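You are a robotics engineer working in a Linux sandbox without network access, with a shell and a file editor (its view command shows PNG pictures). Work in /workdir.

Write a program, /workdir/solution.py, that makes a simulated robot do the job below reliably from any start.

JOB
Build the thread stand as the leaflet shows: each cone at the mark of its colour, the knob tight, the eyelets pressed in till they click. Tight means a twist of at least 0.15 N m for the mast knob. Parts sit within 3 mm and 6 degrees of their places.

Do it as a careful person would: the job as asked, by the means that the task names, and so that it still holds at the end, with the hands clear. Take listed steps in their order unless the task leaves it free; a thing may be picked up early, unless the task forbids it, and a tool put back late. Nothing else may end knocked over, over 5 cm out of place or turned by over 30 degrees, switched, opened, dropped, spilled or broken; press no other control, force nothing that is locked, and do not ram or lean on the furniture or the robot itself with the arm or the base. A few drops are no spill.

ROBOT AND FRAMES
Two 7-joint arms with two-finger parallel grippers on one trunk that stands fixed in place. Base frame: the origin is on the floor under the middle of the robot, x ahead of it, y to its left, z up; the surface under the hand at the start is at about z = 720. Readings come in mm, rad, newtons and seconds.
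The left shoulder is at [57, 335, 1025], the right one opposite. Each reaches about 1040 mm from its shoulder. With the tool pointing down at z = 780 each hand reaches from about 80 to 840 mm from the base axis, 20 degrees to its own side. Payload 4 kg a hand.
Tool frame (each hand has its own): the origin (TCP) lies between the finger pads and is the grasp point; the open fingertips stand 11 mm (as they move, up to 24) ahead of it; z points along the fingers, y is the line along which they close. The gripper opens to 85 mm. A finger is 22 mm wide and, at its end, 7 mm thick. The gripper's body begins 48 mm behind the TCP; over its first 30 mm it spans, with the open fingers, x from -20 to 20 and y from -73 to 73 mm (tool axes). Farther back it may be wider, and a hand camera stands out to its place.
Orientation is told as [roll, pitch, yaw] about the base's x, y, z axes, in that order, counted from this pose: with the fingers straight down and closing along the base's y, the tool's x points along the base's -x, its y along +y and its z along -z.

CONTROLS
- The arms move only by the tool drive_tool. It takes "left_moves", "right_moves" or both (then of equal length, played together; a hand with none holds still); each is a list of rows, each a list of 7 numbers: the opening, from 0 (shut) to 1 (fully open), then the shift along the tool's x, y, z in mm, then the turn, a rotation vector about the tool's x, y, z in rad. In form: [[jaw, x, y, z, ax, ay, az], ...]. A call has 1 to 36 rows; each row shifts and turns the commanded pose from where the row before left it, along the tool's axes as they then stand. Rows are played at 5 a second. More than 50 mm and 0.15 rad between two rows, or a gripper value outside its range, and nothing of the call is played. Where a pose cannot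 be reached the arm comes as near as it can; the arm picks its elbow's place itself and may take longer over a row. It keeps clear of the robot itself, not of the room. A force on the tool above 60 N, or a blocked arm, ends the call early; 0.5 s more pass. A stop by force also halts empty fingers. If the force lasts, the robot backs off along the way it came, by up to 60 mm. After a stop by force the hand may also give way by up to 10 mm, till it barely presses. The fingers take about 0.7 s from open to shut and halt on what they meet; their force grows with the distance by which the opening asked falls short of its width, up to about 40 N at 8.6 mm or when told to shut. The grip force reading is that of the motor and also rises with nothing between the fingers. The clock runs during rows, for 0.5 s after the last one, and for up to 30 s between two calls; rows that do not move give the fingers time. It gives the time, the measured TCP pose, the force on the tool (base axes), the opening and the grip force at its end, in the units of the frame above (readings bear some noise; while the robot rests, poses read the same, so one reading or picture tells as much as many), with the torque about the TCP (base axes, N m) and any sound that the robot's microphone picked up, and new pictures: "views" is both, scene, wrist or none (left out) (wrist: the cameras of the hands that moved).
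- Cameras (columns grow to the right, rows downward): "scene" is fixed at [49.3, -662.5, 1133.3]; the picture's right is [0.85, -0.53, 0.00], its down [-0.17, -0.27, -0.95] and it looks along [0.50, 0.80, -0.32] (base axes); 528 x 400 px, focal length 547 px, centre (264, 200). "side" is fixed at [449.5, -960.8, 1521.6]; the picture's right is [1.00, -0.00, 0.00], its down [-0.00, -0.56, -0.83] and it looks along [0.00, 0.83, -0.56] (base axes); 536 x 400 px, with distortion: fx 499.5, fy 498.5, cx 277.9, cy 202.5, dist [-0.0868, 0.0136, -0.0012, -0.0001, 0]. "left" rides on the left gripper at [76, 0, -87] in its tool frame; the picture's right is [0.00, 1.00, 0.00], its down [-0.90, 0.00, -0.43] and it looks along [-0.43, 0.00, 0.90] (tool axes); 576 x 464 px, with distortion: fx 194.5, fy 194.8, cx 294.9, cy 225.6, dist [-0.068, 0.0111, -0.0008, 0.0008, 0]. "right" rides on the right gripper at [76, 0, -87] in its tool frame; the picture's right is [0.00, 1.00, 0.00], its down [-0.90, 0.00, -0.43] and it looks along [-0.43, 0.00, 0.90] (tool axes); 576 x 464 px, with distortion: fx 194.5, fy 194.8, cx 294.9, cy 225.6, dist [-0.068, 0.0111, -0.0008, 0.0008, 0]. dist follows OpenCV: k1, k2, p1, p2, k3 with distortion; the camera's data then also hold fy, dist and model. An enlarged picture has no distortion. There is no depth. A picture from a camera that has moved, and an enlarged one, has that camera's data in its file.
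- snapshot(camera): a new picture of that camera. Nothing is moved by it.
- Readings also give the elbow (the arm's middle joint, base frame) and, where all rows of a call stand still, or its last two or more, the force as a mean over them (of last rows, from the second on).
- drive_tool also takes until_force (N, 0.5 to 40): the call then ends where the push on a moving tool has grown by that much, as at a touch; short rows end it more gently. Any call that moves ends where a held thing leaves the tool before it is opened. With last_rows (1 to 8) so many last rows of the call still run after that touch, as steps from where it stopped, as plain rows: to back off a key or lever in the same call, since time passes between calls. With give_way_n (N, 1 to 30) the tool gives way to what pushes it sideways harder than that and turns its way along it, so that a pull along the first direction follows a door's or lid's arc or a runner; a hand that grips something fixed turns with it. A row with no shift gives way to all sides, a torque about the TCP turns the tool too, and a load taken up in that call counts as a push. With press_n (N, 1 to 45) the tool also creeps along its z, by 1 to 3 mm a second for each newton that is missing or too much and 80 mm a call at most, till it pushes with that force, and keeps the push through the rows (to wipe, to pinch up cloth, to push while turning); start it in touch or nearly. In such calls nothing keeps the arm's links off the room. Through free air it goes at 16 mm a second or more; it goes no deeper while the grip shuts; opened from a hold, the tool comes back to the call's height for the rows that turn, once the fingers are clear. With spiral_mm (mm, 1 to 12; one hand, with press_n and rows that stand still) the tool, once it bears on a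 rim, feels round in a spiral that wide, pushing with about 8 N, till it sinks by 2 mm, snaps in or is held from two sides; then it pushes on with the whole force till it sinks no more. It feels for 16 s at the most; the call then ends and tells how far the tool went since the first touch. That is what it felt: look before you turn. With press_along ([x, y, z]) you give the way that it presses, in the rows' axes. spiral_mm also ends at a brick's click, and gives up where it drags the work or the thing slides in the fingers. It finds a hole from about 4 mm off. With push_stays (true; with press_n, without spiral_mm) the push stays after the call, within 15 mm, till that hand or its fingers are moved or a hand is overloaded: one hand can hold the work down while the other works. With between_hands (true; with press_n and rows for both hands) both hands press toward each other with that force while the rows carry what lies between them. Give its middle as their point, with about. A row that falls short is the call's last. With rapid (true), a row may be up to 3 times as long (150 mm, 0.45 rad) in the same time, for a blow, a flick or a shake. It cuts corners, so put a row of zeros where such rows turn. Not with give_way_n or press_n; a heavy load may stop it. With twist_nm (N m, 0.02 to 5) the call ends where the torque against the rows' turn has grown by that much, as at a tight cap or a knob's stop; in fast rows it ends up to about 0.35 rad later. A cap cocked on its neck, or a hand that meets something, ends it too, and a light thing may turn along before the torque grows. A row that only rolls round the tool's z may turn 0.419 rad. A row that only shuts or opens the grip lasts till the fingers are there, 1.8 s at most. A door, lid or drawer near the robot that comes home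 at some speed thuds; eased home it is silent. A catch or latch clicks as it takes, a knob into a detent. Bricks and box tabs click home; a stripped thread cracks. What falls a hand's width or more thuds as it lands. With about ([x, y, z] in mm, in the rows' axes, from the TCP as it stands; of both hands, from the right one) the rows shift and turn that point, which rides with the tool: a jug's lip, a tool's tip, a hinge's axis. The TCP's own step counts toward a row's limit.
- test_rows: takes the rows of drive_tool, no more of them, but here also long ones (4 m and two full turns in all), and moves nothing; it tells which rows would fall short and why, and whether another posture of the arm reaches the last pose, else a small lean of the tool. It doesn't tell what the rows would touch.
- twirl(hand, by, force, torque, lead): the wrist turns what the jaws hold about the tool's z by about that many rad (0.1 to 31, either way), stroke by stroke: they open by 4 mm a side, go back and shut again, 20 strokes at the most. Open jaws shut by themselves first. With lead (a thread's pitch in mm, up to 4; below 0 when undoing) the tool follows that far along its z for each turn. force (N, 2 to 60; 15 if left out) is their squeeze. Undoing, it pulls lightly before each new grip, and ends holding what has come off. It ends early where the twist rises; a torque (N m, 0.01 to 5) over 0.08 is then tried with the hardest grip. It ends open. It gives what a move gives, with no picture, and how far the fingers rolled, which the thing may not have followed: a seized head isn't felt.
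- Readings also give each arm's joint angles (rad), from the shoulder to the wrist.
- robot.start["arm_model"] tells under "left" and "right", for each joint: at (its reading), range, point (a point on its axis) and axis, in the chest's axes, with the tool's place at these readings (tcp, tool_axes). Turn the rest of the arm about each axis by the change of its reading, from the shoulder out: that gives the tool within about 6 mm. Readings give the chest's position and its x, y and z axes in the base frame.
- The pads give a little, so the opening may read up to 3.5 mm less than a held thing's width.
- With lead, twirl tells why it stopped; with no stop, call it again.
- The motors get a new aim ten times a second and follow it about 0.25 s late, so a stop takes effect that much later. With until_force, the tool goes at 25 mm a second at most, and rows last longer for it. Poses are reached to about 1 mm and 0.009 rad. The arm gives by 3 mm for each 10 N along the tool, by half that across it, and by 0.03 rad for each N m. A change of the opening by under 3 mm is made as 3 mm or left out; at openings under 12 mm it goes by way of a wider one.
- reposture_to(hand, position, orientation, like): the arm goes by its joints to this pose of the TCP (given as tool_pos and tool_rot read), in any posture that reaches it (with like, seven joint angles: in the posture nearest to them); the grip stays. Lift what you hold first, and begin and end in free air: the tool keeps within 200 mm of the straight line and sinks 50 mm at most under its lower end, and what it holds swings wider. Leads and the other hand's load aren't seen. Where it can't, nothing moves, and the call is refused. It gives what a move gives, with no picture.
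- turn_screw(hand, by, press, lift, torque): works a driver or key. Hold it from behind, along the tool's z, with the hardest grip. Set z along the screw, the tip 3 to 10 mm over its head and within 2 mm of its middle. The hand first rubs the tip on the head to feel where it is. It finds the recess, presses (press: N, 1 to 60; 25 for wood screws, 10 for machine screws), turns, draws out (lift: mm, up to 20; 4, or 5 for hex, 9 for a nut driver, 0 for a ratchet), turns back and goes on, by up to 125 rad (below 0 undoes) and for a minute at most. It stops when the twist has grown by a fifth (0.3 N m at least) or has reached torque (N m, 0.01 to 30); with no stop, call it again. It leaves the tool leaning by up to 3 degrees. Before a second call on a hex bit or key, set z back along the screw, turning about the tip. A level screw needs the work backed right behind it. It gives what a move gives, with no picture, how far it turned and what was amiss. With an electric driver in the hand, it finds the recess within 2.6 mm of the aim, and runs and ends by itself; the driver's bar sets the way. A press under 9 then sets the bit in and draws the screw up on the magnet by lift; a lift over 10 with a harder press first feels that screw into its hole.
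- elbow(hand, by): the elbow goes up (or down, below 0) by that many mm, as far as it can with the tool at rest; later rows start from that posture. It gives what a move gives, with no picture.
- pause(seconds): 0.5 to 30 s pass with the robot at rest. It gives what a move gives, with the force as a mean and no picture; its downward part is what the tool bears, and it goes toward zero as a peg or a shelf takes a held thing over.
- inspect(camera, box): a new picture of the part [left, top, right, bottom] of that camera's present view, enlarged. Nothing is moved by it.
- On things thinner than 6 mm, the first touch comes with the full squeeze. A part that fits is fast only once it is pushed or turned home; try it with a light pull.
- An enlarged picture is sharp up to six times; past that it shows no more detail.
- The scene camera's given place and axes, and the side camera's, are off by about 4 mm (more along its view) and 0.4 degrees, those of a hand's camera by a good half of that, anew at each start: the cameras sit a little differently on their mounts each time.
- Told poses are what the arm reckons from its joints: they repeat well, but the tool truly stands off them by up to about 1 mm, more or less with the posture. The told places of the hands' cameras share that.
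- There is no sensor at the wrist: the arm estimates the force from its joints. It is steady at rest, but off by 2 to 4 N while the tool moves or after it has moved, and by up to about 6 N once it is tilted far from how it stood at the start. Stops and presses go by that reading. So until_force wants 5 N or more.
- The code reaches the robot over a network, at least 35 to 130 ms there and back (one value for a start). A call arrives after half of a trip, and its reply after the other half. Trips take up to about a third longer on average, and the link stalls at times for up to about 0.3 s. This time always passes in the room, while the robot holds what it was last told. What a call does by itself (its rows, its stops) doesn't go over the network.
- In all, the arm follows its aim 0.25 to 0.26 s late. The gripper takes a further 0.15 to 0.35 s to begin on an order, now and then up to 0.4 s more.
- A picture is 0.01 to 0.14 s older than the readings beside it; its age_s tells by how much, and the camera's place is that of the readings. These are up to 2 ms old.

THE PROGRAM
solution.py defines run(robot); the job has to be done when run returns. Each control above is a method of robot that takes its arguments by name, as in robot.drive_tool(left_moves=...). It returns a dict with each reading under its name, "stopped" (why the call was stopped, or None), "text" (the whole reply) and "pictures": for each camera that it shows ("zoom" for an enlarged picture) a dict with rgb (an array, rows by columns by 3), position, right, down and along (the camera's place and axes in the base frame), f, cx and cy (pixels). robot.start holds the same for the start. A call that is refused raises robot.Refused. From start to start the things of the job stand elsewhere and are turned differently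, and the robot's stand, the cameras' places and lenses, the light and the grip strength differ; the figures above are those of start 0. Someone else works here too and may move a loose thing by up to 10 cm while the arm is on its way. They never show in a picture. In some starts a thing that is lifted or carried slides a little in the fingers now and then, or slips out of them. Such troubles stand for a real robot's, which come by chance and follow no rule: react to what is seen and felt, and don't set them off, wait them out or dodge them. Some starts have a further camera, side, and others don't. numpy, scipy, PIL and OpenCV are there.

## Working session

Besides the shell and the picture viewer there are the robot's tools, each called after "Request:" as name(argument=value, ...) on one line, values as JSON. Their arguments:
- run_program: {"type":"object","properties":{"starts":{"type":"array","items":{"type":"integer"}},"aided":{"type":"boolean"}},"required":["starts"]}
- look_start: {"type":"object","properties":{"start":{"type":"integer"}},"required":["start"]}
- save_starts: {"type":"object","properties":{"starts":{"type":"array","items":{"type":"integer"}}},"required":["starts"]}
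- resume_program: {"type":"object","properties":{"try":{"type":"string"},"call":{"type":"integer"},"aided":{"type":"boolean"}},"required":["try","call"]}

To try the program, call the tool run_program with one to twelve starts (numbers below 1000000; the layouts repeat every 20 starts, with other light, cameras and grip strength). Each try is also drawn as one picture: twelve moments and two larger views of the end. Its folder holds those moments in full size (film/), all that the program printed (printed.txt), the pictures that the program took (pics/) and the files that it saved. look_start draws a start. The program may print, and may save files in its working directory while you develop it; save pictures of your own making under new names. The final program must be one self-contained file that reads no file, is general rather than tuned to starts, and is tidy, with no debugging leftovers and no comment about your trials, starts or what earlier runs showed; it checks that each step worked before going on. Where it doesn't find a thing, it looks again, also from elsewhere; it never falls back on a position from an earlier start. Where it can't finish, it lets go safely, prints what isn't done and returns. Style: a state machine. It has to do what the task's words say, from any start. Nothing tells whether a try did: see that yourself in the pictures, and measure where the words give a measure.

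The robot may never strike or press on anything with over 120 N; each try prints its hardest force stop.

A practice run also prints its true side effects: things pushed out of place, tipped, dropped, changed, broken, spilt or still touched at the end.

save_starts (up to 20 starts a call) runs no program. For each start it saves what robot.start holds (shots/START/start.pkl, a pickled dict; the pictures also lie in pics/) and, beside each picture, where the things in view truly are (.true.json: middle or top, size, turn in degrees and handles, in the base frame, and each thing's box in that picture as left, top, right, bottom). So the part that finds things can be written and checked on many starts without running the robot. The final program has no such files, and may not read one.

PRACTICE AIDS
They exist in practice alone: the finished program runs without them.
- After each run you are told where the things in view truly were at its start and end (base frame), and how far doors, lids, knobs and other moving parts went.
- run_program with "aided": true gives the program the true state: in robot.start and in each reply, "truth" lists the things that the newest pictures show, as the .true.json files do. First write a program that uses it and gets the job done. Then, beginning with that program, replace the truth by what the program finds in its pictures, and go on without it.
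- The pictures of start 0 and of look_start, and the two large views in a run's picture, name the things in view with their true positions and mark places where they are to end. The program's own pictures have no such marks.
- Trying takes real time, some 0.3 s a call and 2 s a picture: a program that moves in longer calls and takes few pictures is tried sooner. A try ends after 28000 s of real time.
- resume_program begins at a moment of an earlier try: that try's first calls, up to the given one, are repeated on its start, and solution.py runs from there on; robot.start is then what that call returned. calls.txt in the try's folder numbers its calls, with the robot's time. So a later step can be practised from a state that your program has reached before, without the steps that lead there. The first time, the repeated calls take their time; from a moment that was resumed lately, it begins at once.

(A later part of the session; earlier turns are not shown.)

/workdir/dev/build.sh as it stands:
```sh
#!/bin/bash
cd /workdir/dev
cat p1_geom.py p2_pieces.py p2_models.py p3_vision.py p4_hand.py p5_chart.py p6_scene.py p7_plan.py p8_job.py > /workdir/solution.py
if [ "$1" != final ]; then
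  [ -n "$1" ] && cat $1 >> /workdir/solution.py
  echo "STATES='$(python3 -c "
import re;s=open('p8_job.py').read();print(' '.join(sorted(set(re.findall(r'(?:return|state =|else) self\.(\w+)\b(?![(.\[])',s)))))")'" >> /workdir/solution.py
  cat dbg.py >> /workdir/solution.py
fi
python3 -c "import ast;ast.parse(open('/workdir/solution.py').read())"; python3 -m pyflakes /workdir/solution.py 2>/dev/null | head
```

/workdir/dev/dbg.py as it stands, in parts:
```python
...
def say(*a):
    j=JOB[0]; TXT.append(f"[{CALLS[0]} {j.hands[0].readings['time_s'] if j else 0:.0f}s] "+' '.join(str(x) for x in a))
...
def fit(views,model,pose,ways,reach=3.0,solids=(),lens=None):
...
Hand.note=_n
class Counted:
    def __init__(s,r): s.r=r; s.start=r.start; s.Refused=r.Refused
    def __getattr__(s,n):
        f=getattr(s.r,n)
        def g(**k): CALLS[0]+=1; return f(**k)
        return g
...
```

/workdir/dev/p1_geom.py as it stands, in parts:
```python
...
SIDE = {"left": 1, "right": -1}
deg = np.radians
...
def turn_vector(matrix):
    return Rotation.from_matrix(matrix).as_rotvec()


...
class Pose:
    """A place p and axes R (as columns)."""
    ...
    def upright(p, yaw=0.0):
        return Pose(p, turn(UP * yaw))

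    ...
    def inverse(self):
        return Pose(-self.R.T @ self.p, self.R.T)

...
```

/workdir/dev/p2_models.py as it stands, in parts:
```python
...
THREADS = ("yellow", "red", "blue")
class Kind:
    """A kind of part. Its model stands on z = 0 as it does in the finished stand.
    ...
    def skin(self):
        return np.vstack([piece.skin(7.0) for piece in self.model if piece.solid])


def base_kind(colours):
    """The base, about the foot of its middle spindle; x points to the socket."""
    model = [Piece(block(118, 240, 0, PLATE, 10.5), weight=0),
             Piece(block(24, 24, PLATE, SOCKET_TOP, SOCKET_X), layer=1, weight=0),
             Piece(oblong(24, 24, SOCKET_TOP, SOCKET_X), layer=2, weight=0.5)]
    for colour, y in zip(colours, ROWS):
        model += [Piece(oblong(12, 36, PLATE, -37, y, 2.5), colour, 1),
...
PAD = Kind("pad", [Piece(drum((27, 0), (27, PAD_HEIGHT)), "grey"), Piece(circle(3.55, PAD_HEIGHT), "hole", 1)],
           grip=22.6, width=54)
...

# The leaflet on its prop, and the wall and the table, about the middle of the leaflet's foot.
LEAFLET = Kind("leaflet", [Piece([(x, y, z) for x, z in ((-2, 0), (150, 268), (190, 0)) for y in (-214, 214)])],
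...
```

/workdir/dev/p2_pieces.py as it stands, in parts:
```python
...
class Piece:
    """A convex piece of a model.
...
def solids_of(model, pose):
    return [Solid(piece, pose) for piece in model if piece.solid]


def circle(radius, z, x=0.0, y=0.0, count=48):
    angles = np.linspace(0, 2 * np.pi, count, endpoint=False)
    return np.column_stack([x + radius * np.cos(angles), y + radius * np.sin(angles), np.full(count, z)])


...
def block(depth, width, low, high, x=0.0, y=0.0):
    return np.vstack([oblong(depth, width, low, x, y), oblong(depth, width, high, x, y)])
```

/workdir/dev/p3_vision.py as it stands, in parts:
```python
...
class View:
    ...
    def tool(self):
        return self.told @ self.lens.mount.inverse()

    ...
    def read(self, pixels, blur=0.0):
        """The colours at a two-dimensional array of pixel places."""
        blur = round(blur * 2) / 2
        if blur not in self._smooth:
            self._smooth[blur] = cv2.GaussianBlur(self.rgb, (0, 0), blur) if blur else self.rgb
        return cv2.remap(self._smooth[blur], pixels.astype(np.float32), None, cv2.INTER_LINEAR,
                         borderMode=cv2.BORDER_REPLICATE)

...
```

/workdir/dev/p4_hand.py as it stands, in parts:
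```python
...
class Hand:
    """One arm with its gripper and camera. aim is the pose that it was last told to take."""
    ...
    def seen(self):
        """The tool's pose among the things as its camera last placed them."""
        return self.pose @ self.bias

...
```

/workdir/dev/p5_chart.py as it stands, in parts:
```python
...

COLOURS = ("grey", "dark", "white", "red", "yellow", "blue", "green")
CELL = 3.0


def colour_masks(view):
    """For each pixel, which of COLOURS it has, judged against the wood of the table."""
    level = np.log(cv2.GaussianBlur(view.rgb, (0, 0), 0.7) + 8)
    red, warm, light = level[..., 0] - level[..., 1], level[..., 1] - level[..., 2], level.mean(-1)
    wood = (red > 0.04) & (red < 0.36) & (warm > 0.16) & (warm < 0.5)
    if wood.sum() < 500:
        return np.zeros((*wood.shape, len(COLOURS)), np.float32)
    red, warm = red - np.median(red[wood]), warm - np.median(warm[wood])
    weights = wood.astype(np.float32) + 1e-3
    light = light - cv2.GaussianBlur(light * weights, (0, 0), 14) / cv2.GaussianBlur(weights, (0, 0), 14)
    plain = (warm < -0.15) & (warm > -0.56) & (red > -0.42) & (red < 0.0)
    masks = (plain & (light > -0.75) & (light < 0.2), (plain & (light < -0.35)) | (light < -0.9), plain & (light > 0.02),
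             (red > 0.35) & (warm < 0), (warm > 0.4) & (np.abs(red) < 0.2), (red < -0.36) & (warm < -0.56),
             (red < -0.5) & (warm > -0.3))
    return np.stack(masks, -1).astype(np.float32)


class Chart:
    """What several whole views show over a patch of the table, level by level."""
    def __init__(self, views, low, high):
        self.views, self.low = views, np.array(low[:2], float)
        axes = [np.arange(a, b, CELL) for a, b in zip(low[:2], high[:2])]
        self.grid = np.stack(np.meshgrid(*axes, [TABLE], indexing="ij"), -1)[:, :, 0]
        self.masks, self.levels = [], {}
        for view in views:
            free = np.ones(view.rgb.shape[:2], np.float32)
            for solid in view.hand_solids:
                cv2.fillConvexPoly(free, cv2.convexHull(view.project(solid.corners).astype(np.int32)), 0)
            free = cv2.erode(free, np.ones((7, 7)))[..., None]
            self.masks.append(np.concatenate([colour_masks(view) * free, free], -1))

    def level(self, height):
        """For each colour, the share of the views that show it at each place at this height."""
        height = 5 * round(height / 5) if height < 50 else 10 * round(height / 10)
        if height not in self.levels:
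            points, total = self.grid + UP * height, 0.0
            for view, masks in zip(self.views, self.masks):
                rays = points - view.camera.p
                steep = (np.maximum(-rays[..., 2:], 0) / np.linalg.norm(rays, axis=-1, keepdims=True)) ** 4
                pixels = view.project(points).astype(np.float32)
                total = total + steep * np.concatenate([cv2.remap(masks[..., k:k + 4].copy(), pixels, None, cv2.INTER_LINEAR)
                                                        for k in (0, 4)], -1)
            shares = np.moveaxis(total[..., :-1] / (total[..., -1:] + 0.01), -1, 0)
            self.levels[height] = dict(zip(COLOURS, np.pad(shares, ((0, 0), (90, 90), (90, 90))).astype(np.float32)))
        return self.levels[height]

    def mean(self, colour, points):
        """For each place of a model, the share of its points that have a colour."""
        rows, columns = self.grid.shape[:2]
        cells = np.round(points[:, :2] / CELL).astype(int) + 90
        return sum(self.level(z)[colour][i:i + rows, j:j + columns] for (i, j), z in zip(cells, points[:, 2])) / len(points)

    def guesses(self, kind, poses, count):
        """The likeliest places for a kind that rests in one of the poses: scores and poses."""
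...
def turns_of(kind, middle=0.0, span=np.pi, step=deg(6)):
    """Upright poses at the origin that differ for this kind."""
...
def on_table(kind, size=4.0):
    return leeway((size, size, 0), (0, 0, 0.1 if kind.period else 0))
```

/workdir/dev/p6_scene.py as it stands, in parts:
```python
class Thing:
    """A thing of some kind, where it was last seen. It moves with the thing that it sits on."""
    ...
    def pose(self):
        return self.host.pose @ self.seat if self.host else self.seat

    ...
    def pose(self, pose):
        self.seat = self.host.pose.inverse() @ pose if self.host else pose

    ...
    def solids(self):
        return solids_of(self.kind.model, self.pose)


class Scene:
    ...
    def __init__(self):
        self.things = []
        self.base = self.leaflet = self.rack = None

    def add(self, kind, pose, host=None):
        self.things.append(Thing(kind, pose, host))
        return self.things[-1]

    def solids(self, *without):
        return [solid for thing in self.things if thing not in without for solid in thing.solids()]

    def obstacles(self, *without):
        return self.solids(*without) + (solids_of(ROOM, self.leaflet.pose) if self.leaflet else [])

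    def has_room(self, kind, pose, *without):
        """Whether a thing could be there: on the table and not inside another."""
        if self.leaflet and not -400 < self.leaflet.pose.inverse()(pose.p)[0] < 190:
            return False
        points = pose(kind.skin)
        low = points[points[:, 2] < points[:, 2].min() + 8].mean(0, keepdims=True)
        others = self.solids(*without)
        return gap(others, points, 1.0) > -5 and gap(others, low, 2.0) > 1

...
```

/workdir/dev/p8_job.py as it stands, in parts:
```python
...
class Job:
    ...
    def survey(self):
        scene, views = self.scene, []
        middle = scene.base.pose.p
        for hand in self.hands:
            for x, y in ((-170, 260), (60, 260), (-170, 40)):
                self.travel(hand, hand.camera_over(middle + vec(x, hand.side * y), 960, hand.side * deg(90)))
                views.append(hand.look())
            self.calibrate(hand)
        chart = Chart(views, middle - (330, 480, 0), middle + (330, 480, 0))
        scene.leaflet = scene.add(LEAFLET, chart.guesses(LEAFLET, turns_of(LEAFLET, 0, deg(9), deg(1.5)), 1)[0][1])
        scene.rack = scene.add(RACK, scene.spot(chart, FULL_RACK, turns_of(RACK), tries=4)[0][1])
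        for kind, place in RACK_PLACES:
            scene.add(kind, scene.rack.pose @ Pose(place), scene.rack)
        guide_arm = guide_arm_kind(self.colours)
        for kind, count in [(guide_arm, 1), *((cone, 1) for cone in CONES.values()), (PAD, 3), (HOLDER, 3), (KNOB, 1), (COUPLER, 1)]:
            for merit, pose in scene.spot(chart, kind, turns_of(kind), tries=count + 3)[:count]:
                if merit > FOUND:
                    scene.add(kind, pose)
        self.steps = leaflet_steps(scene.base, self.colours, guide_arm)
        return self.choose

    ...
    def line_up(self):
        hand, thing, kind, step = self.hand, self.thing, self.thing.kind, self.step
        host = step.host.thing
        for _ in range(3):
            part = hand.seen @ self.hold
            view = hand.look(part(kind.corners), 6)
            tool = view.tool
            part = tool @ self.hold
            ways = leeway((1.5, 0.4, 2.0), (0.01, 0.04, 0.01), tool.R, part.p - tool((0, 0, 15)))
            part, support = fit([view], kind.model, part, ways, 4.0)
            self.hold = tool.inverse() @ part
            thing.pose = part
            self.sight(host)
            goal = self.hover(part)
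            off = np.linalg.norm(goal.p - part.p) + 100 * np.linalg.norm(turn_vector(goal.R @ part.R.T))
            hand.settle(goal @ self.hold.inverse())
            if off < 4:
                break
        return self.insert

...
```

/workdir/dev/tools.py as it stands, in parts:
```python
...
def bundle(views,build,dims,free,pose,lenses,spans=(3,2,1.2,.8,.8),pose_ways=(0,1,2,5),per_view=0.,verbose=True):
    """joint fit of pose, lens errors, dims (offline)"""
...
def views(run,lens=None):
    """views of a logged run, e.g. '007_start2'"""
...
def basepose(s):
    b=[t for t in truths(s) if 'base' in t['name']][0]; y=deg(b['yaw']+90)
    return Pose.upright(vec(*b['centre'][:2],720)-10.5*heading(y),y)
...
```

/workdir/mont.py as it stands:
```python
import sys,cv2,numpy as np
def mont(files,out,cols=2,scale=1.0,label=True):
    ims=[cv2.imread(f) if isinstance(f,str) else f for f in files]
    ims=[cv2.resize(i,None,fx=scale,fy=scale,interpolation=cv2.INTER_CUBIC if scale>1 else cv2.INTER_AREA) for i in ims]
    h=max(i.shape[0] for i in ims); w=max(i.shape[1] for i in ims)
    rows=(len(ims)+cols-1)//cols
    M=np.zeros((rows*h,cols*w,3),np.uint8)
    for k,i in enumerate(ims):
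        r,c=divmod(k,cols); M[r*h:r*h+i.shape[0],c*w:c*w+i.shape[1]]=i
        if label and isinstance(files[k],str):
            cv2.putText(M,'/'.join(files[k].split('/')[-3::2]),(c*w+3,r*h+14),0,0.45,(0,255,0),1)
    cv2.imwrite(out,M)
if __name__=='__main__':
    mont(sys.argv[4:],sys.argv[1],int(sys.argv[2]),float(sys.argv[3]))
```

View /tmp/m.png

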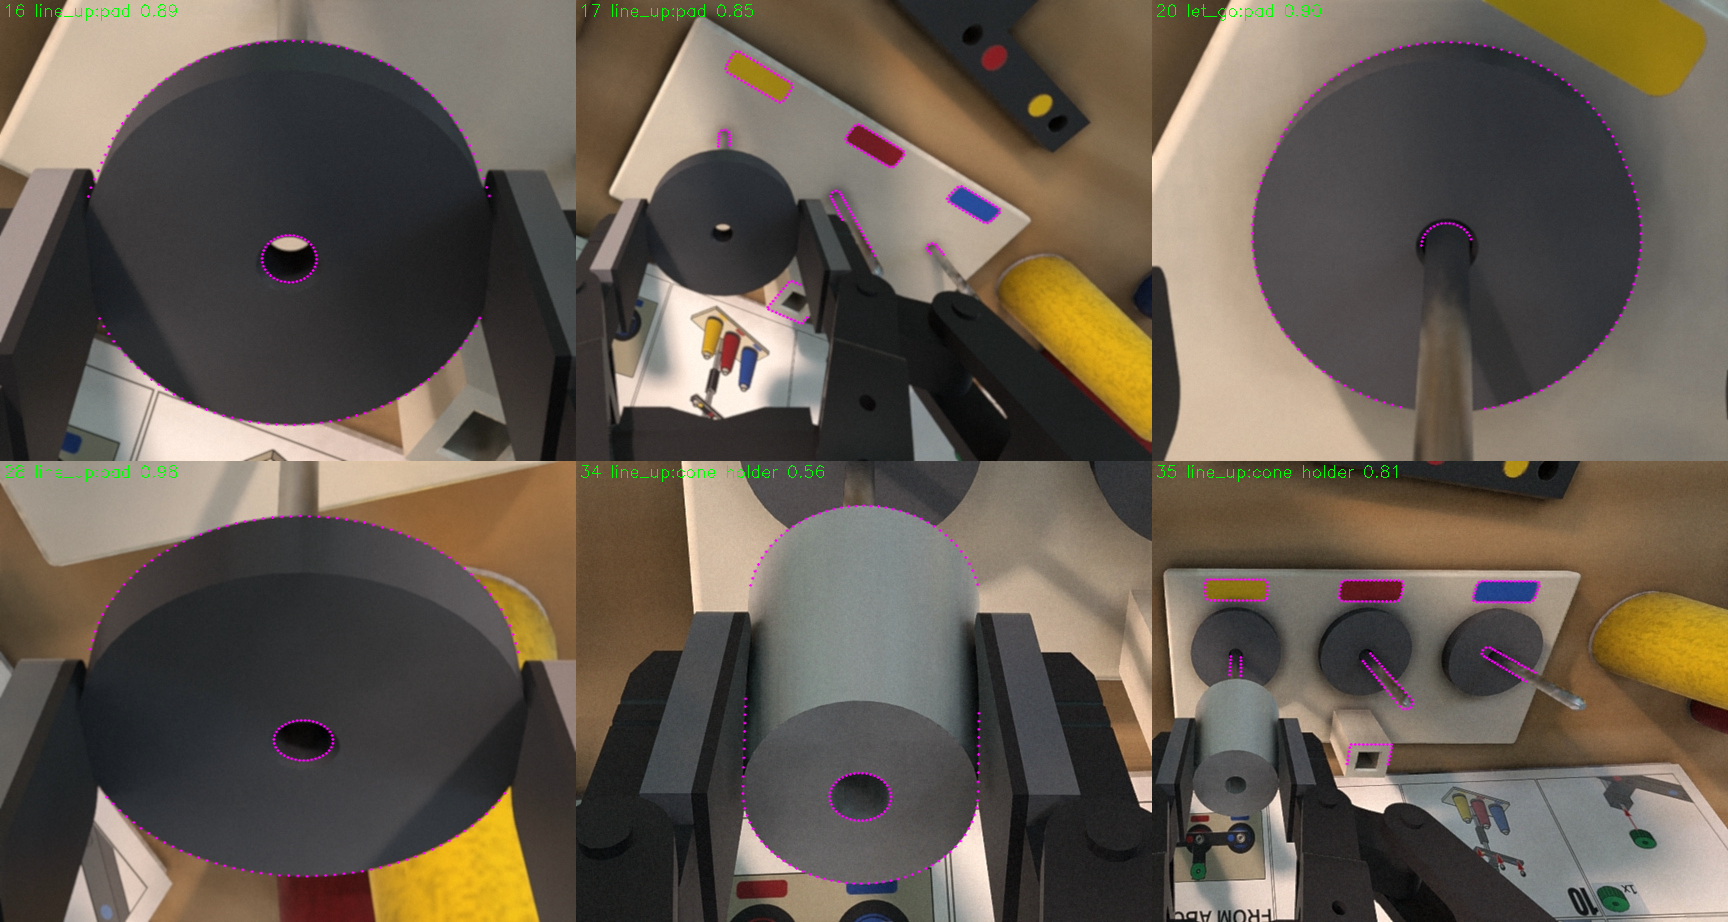

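```bash
cd /workdir/dev; cat > c7.py <<'E'
from tools import *
V=views('009_start0')
for i in (16,22,28):
    v=V[i]; p=Pose(*v.fits[0]['start']); p=Pose.upright(p.p,v.tool.yaw)
    bundle([v],lambda d:[Piece(PAD.model[0].corners*(d['a']/27,d['b']/27,d['t']/8.6))]+[Piece(circle(3.55,d['t'])*(d['a']/27,d['b']/27,1),'hole',1)],dict(a=27,b=26,t=8.6),['a','b','t'],p,[],pose_ways=(0,1)); print(p.p)
E
python3 c7.py
python3 - <<'E'
s=open('/workdir/dev/p5_chart.py').read()
s=s.replace('"blue", "green")','"blue", "green", "wood")')
s=s.replace("(red < -0.5) & (warm > -0.3))","(red < -0.5) & (warm > -0.3), (np.abs(red) < 0.2) & (warm > -0.15) & (warm < 0.3))")
s=s.replace("""                total = total + steep * np.concatenate([cv2.remap(masks[..., k:k + 4].copy(), pixels, None, cv2.INTER_LINEAR)
                                                        for k in (0, 4)], -1)""","""                total = total + steep * np.dstack([cv2.remap(mask, pixels, None, cv2.INTER_LINEAR) for mask in masks])""")
s=s.replace("""            free = cv2.erode(free, np.ones((7, 7)))[..., None]
            self.masks.append(np.concatenate([colour_masks(view) * free, free], -1))""","""            free = cv2.erode(free, np.ones((7, 7)))
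            self.masks.append([mask * free for mask in colour_masks(view)] + [free])""")
s=s.replace("return np.zeros((*wood.shape, len(COLOURS)), np.float32)","return [np.zeros_like(wood)] * len(COLOURS)")
s=s.replace("    masks = (plain","    return (plain").replace("    return np.stack(masks, -1).astype(np.float32)\n","")
s=s.replace('"""For each pixel, which of COLOURS it has','"""For each of COLOURS, the pixels that have it')
s=s.replace("((0, 0), (90, 90), (90, 90))","((0, 0), (BORDER, BORDER), (BORDER, BORDER))").replace(".astype(int) + 90",".astype(int) + BORDER").replace("CELL = 3.0\n","CELL = 3.0\nBORDER = 150\n")
open('/workdir/dev/p5_chart.py','w').write(s)
s=open('/workdir/dev/p2_models.py').read()
s=s.replace("# The leaflet on its prop, and the wall and the table, about the middle of the leaflet's foot.","# The leaflet on its prop, about the middle of its foot.")
a=s.index("ROOM =")
s=s[:a]+'''
# The table with the wall behind it, about a point on its middle line.
TABLE_DEPTH = 590.0
ROOM = Kind("table", [Piece(block(100, 3000, 0, 1200, TABLE_DEPTH / 2 + 50)), Piece(block(TABLE_DEPTH, 3000, -40, 0))],
            period=2 * np.pi,
            probes=[("wood", *[[(side * (TABLE_DEPTH / 2 + out), y, 0) for y in range(-300, 301, 20)] for out in (-7, 7)])
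                    for side in (1, -1)])

'''
open('/workdir/dev/p2_models.py','w').write(s)
E
cat > t4.py <<'E'
from tools import *
exec(open('p5_chart.py').read())
for s in range(20):
    lens={}; A=views(f'00[678]_start{s}',lens); b=basepose(s); BASE=base_kind(THREADS)
    if s!=2:
      for h in SIDE: fit([v for v in A if v.tag=='calib' and v.hand==h],BASE.model,b,on_table(BASE),8,lens=lens[h])
    V=[v for v in A if v.tag=='survey']
    ch=Chart(V,b.p-(400,480,0),b.p+(400,480,0))
    sc,p=ch.guesses(ROOM,turns_of(ROOM,0,deg(6),deg(1)),1)[0]
    w=ch.level(0)['wood'][BORDER:-BORDER,BORDER:-BORDER]; 
    prof=w[:,20:70].mean(1); x=np.arange(len(prof))*3-400; k=np.where(prof>.5)[0]
    print(s,round(sc,2),(p.p-b.p)[:2].round(),round(np.degrees(p.yaw),1),'right edges',x[k[0]],x[k[-1]],x[k[-1]]-x[k[0]])
E
python3 t4.py
```

```text
pose [473.178  32.45  819.07 ] 25.102663422494576 med px [0.43]
{'a': 28.04, 'b': 26.31, 't': 7.0}
[472.28   32.154 819.07 ]
pose [479.811 111.3   817.511] 25.392963782269575 med px [0.38]
{'a': 27.97, 'b': 26.26, 't': 7.13}
[479.245 110.755 817.511]
pose [484.624 188.313 820.724] 69.9840369702479 med px [0.42]
{'a': 28.63, 'b': 26.39, 't': 7.14}
[484.394 186.696 820.724]
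0 0.77 [  20. -177.] -0.0 right edges -274 317 591
1 0.78 [  20. -177.] -0.0 right edges -271 314 585
2 0.69 [ 17. 168.] -0.0 right edges -277 305 582
3 0.69 [   8. -177.] -0.0 right edges -286 302 588
4 0.72 [  20. -180.] -0.0 right edges -271 317 588
5 0.72 [  8. 141.] -0.0 right edges -283 305 588
6 0.71 [  32. -168.] -0.0 right edges -259 329 588
7 0.69 [ 23. 162.] -0.0 right edges -268 320 588
8 0.69 [   2. -177.] -0.0 right edges -292 296 588
9 0.69 [  5. 171.] -1.0 right edges -289 299 588
10 0.69 [ 23. 156.] -0.0 right edges -271 317 588
11 0.68 [ 29. 168.] -0.0 right edges -265 323 588
12 0.71 [  17. -180.] -0.0 right edges -277 311 588
13 0.71 [ 11. 168.] -0.0 right edges -280 308 588
14 0.7 [  14. -174.] -0.0 right edges -280 308 588
15 0.69 [  5. 171.] -0.0 right edges -286 302 588
16 0.77 [  47. -162.] -0.0 right edges -244 344 588
17 0.73 [  35. -165.] -0.0 right edges -259 329 588
18 0.7 [  14. -177.] -0.0 right edges -280 308 588
19 0.69 [ 14. 150.] -0.0 right edges -277 311 588
```

```bash
cd /workdir/dev; python3 - <<'E'
s=open('p6_scene.py').read()
s=s.replace("self.base = self.leaflet = self.rack = None","self.base = self.rack = self.room = None")
s=s.replace("(solids_of(ROOM, self.leaflet.pose) if self.leaflet else [])","(self.room.solids() if self.room else [])")
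s=s.replace("if self.leaflet and not -400 < self.leaflet.pose.inverse()(pose.p)[0] < 190:","if self.room and abs(self.room.pose.inverse()(pose.p)[0]) > TABLE_DEPTH / 2:")
open('p6_scene.py','w').write(s)
s=open('p2_models.py').read()
s=s.replace('''        return np.vstack([piece.skin(7.0) for piece in self.model if piece.solid])
''','''        return np.vstack([piece.skin(7.0) for piece in self.model if piece.solid])

    def held_model(self, closing, opening):
        """The model in the hand's shade, where only holes keep their shade. A pad gives along closing."""
        squash = np.clip(1 - (opening + 1.1) / self.width, 0, 0.05) if self is PAD else 0.0
        stretch = np.diag([1 + 1.4 * squash] * 2 + [1]) - 2.4 * squash * np.outer(closing, closing)
        return [Piece(piece.corners @ stretch, None if piece.colour in ("white", "grey") else piece.colour,
                      piece.layer, piece.weight) for piece in self.model]
''')
open('p2_models.py','w').write(s)
s=open('p8_job.py').read()
s=s.replace("middle - (330, 480, 0), middle + (330, 480, 0))\n        scene.leaflet = scene.add(","middle - (380, 480, 0), middle + (380, 480, 0))\n        scene.room = Thing(ROOM, chart.guesses(ROOM, turns_of(ROOM, 0, deg(6), deg(1)), 1)[0][1])\n        scene.add(")
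s=s.replace("fit([view], kind.model, part, ways, 4.0)","fit([view], kind.held_model(self.hold.R[1] * (1, 1, 0), hand.opening), part, ways, 4.0)")
open('p8_job.py','w').write(s)
s=open('dbg.py').read()
s=s.replace("class Counted:","""_settle=Hand.settle; _pause=Hand.pause
def _s(self,tool):
    E=[]
    def rec():
        c=self.seen.inverse()@tool; E.append(f"{(tool.p-self.seen.p).round(1)}{np.linalg.norm(turn_vector(c.R))*1000:.0f}")
    def p(seconds=.5): _pause(self,seconds); rec()
    rec(); self.pause=p
    try: _settle(self,tool)
    finally: del self.pause; say('  settle',*E)
Hand.settle=_s
class Counted:""")
open('dbg.py','w').write(s)
E
./build.sh
```

```text
(no output)
```

Request:
run_program(starts=[0])

```text
start 0: the program ran to its end; ended at 228 s after 173 calls; force stops 0; side effects: none; picture: runs/010_start0/film.png
truly, at the start (base frame, mm): thread stand base middle [490.0, 108.0, 762.0], turned -95.0 degrees; rubber pad middle [341.0, 389.0, 724.0], turned 94.0 degrees; cone holder middle [356.0, -166.0, 740.0], turned -139.0 degrees; blue thread cone middle [445.0, 383.0, 774.0], turned -111.0 degrees; rubber pad middle [363.0, 288.0, 724.0], turned -96.0 degrees; cone holder middle [252.0, 234.0, 740.0], turned 179.0 degrees; red thread cone middle [535.0, 371.0, 774.0], turned -94.0 degrees; rubber pad middle [255.0, 331.0, 724.0], turned 74.0 degrees; cone holder middle [697.0, -138.0, 740.0], turned -81.0 degrees; yellow thread cone middle [485.0, 288.0, 774.0], turned -107.0 degrees; lower mast middle [476.0, -90.0, 787.0], turned -94.0 degrees; mast coupler middle [355.0, -22.0, 752.0], turned 27.0 degrees; threaded mast middle [522.0, -93.0, 798.0], turned -94.0 degrees; guide arm middle [344.0, 130.0, 730.0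], turned 78.0 degrees; mast knob middle [434.0, -202.0, 727.0], turned 111.0 degrees; thread eyelet middle [365.0, -82.0, 752.0], turned -94.0 degrees
truly, at the end (base frame, mm): thread stand base middle [490.0, 108.0, 762.0], turned -95.0 degrees; rubber pad middle [478.0, 109.0, 738.0], turned 59.0 degrees; cone holder middle [356.0, -166.0, 740.0], turned -139.0 degrees; blue thread cone middle [445.0, 383.0, 774.0], turned -111.0 degrees; rubber pad middle [472.0, 31.0, 738.0], turned -132.0 degrees; cone holder middle [252.0, 234.0, 740.0], turned 179.0 degrees; red thread cone middle [535.0, 371.0, 774.0], turned -94.0 degrees; rubber pad middle [304.0, 308.0, 724.0], turned 64.0 degrees; cone holder middle [697.0, -138.0, 740.0], turned -81.0 degrees; yellow thread cone middle [485.0, 288.0, 774.0], turned -107.0 degrees; lower mast middle [476.0, -90.0, 787.0], turned -94.0 degrees; mast coupler middle [355.0, -22.0, 752.0], turned 27.0 degrees; threaded mast middle [522.0, -93.0, 798.0], turned -94.0 degrees; guide arm middle [344.0, 130.0, 730.0], turned 78.0 degrees; mast knob middle [434.0, -202.0, 727.0], turned 111.0 degrees; thread eyelet middle [365.0, -82.0, 752.0], turned -94.0 degrees
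EXC GiveUp('not there') approach:pad
```

```bash
cd /workdir; cat runs/010_start0/log.txt | cut -c1-200 | tail -n +8 | head -30;  echo; cat runs/010_start0/log.txt | cut -c1-200 | grep -v settle | tail -n +75
```

```text
[52 79s] approach:pad left [363.33 289.33 742.6 ] yaw 60.0 tilt 0.0 seat_yaw -30
[57 98s]   fit v[15] sup 1.00 n 176 moved [-0.16 -0.48  0.  ] [0. 0. 0.]
[65 106s]   settle [ 0.5 -1.1 -0.3]5 [-0.3 -0.5 -0.2]4 [-0.   0.4 -0.3]4 [0.2 0.3 0.9]5 [-0.  -0.3 -0.3]9
[65 106s] grip:pad 
[75 116s]   settle [-0.4 -0.4 -3.7]9 [ 0.3  0.1 -0.2]5 [ 0.3  0.2 -0.2]4 [-0.3 -0.6  1. ]5 [0.1 0.2 0.2]4
[78 120s] carry:pad w 51.5 F [ 0.1 -0.8 -0.2] hold [-0.22 -0.04 22.69]
[79 123s] line_up:pad 
[81 124s]   fit v[16] sup 0.84 n 161 moved [ 1.4   0.37 -1.59] [-0.5  1.1  0.1]
[82 124s]   fit v[17] sup 0.84 n 193 moved [0.27 0.37 0.  ] [0.  0.  0.2]
[90 131s]   settle [-1.8 -0.5  0.9]20 [-0.2  0.2 -0.4]10 [ 0.  -0.4  0. ]3 [ 0.  -0.1  0.3]8 [ 0.  -0.1  0.4]4
[90 131s] insert:pad w 51.5 F [0.3 0.4 0.8] hold [-1.65 -0.3  24.28]
[100 140s]   settle [-0.1  0.2 -0.2]3 [-0.1  0.2 -0.2]3 [-0.2  0.3 -0.2]6 [ 1.  -0.3  1. ]8 [-0.4  0.1 -0.4]3
[102 148s] let_go:pad w 51.5 F [ 0.  -0.8  2. ] hold [-1.65 -0.3  24.28] inseat [1.49 0.36 1.48] yaw -30.0 tilt 0.2
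[106 151s]   fit v[18] sup 0.89 n 149 moved [-1.74 -0.32 -0.92] [ 0.3 -0.5  0.1]
[106 151s] choose:pad local [ -0.21 -78.1   14.56] yaw -29.9 tilt 0.6
[106 151s] approach:pad left [341.45 390.07 742.6 ] yaw 60.0 tilt 0.0 seat_yaw -30
[110 158s]   fit v[19] sup 1.00 n 176 moved [ 0.09 -0.44  0.  ] [0. 0. 0.]
[118 165s]   settle [-0.9 -1.7  0.2]3 [0.3 0.3 0.5]5 [0.2 0.7 0.4]10 [-0.5 -0.4 -0.6]6 [ 0.4 -0.3  0.5]5
[118 165s] grip:pad 
[128 175s]   settle [-0.1 -0.2 -3.1]4 [-0.3 -0.2  0.5]3 [ 0.3  0.3 -0.4]6 [-0.   0.4  0.5]11 [ 0.4 -0.  -0.4]5
[131 179s] carry:pad w 51.5 F [ 1.3 -0.9  1.2] hold [-0.15 -0.36 23.17]
[132 182s] line_up:pad 
[134 183s]   fit v[20] sup 0.85 n 160 moved [ 1.    0.55 -1.57] [-0.3  0.9  0. ]
[135 183s]   fit v[21] sup 0.83 n 187 moved [-0.3  -0.14  0.  ] [0. 0. 0.]
[143 190s]   settle [-2.3 -1.6  2.3]20 [-0.3 -0.5  0.5]5 [ 0.3  0.5 -0.7]4 [-0.2 -0.2  0.6]4 [ 0.2  0.3 -0.3]5
[144 190s]   fit v[22] sup 0.85 n 161 moved [-0.    0.01  0.01] [-0.   0.1  0. ]
[145 190s]   fit v[23] sup 0.84 n 192 moved [-0.33 -0.17  0.  ] [ 0.  0. -0.]
[153 198s]   settle [ 0.1  0.4 -0.1]4 [-0.3 -0.2 -0.1]4 [-0.1  0.2 -0.1]9 [-0.2  0.   0.3]5 [-0.1  0.   0.4]4
[153 198s] insert:pad w 51.5 F [0.3 0.1 1.1] hold [-1.29 -0.27 24.73]
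[163 208s]   settle [ 0.5 -0.7 -0. ]6 [-0.1  0.8 -0. ]4 [-0.6 -0.2  0.1]5 [ 0.2 -0.2 -0.5]4 [ 0.  -0.2  0.6]5
```

```bash
cd /workdir/dev; ls -la; cat build.sh; wc -l p*.py dbg.py
```

```text
total 184
drwxr-xr-x 2 agent agent  4096 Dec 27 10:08 .
drwxr-xr-x 7 agent agent  4096 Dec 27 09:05 ..
-rwxr-xr-x 1 agent agent   599 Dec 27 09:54 build.sh
-rw-r--r-- 1 agent agent  1275 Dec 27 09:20 c1.py
-rw-r--r-- 1 agent agent  2564 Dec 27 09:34 c2.py
-rw-r--r-- 1 agent agent   855 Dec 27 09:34 c3.py
-rw-r--r-- 1 agent agent   688 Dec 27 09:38 c4.py
-rw-r--r-- 1 agent agent  1384 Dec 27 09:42 c5.py
-rw-r--r-- 1 agent agent   937 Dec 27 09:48 c6.py
-rw-r--r-- 1 agent agent   354 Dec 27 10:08 c7.py
-rw-r--r-- 1 agent agent  3391 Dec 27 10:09 dbg.py
-rw-r--r-- 1 agent agent  1815 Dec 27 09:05 e1.py
-rw-r--r-- 1 agent agent  1400 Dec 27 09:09 e2.py
-rw-r--r-- 1 agent agent  1703 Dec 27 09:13 e3.py
-rw-r--r-- 1 agent agent  1105 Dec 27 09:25 e4.py
-rw-r--r-- 1 agent agent  1378 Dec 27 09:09 kin.py
-rw-r--r-- 1 agent agent   457 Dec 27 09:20 lens2.pkl
-rw-r--r-- 1 agent agent  4380 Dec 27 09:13 lib0.py
-rw-r--r-- 1 agent agent  1475 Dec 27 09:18 ortho.py
-rw-r--r-- 1 agent agent  2378 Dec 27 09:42 p1_geom.py
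-rw-r--r-- 1 agent agent  5795 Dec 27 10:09 p2_models.py
-rw-r--r-- 1 agent agent  3979 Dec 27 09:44 p2_pieces.py
-rw-r--r-- 1 agent agent 10456 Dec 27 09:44 p3_vision.py
-rw-r--r-- 1 agent agent  9462 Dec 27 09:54 p4_hand.py
-rw-r--r-- 1 agent agent  5290 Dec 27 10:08 p5_chart.py
-rw-r--r-- 1 agent agent  2944 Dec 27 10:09 p6_scene.py
-rw-r--r-- 1 agent agent  3485 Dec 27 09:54 p7_plan.py
-rw-r--r-- 1 agent agent 12736 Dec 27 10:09 p8_job.py
-rw-r--r-- 1 agent agent   736 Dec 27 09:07 show.py
-rw-r--r-- 1 agent agent   757 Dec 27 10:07 sv.py
-rw-r--r-- 1 agent agent  1233 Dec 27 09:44 t1.py
-rw-r--r-- 1 agent agent  1677 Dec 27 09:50 t2.py
-rw-r--r-- 1 agent agent   937 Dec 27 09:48 t3.py
-rw-r--r-- 1 agent agent   702 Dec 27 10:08 t4.py
-rw-r--r-- 1 agent agent  6645 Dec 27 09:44 tools.py
#!/bin/bash
cd /workdir/dev
cat p1_geom.py p2_pieces.py p2_models.py p3_vision.py p4_hand.py p5_chart.py p6_scene.py p7_plan.py p8_job.py > /workdir/solution.py
if [ "$1" != final ]; then
  [ -n "$1" ] && cat $1 >> /workdir/solution.py
  echo "STATES='$(python3 -c "
import re;s=open('p8_job.py').read();print(' '.join(sorted(set(re.findall(r'(?:return|state =|else) self\.(\w+)\b(?![(.\[])',s)))))")'" >> /workdir/solution.py
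  cat dbg.py >> /workdir/solution.py
fi
python3 -c "import ast;ast.parse(open('/workdir/solution.py').read())"; python3 -m pyflakes /workdir/solution.py 2>/dev/null | head
   95 p1_geom.py
  104 p2_models.py
   90 p2_pieces.py
  212 p3_vision.py
  204 p4_hand.py
   97 p5_chart.py
   72 p6_scene.py
   71 p7_plan.py
  281 p8_job.py
   68 dbg.py
 1294 total
```

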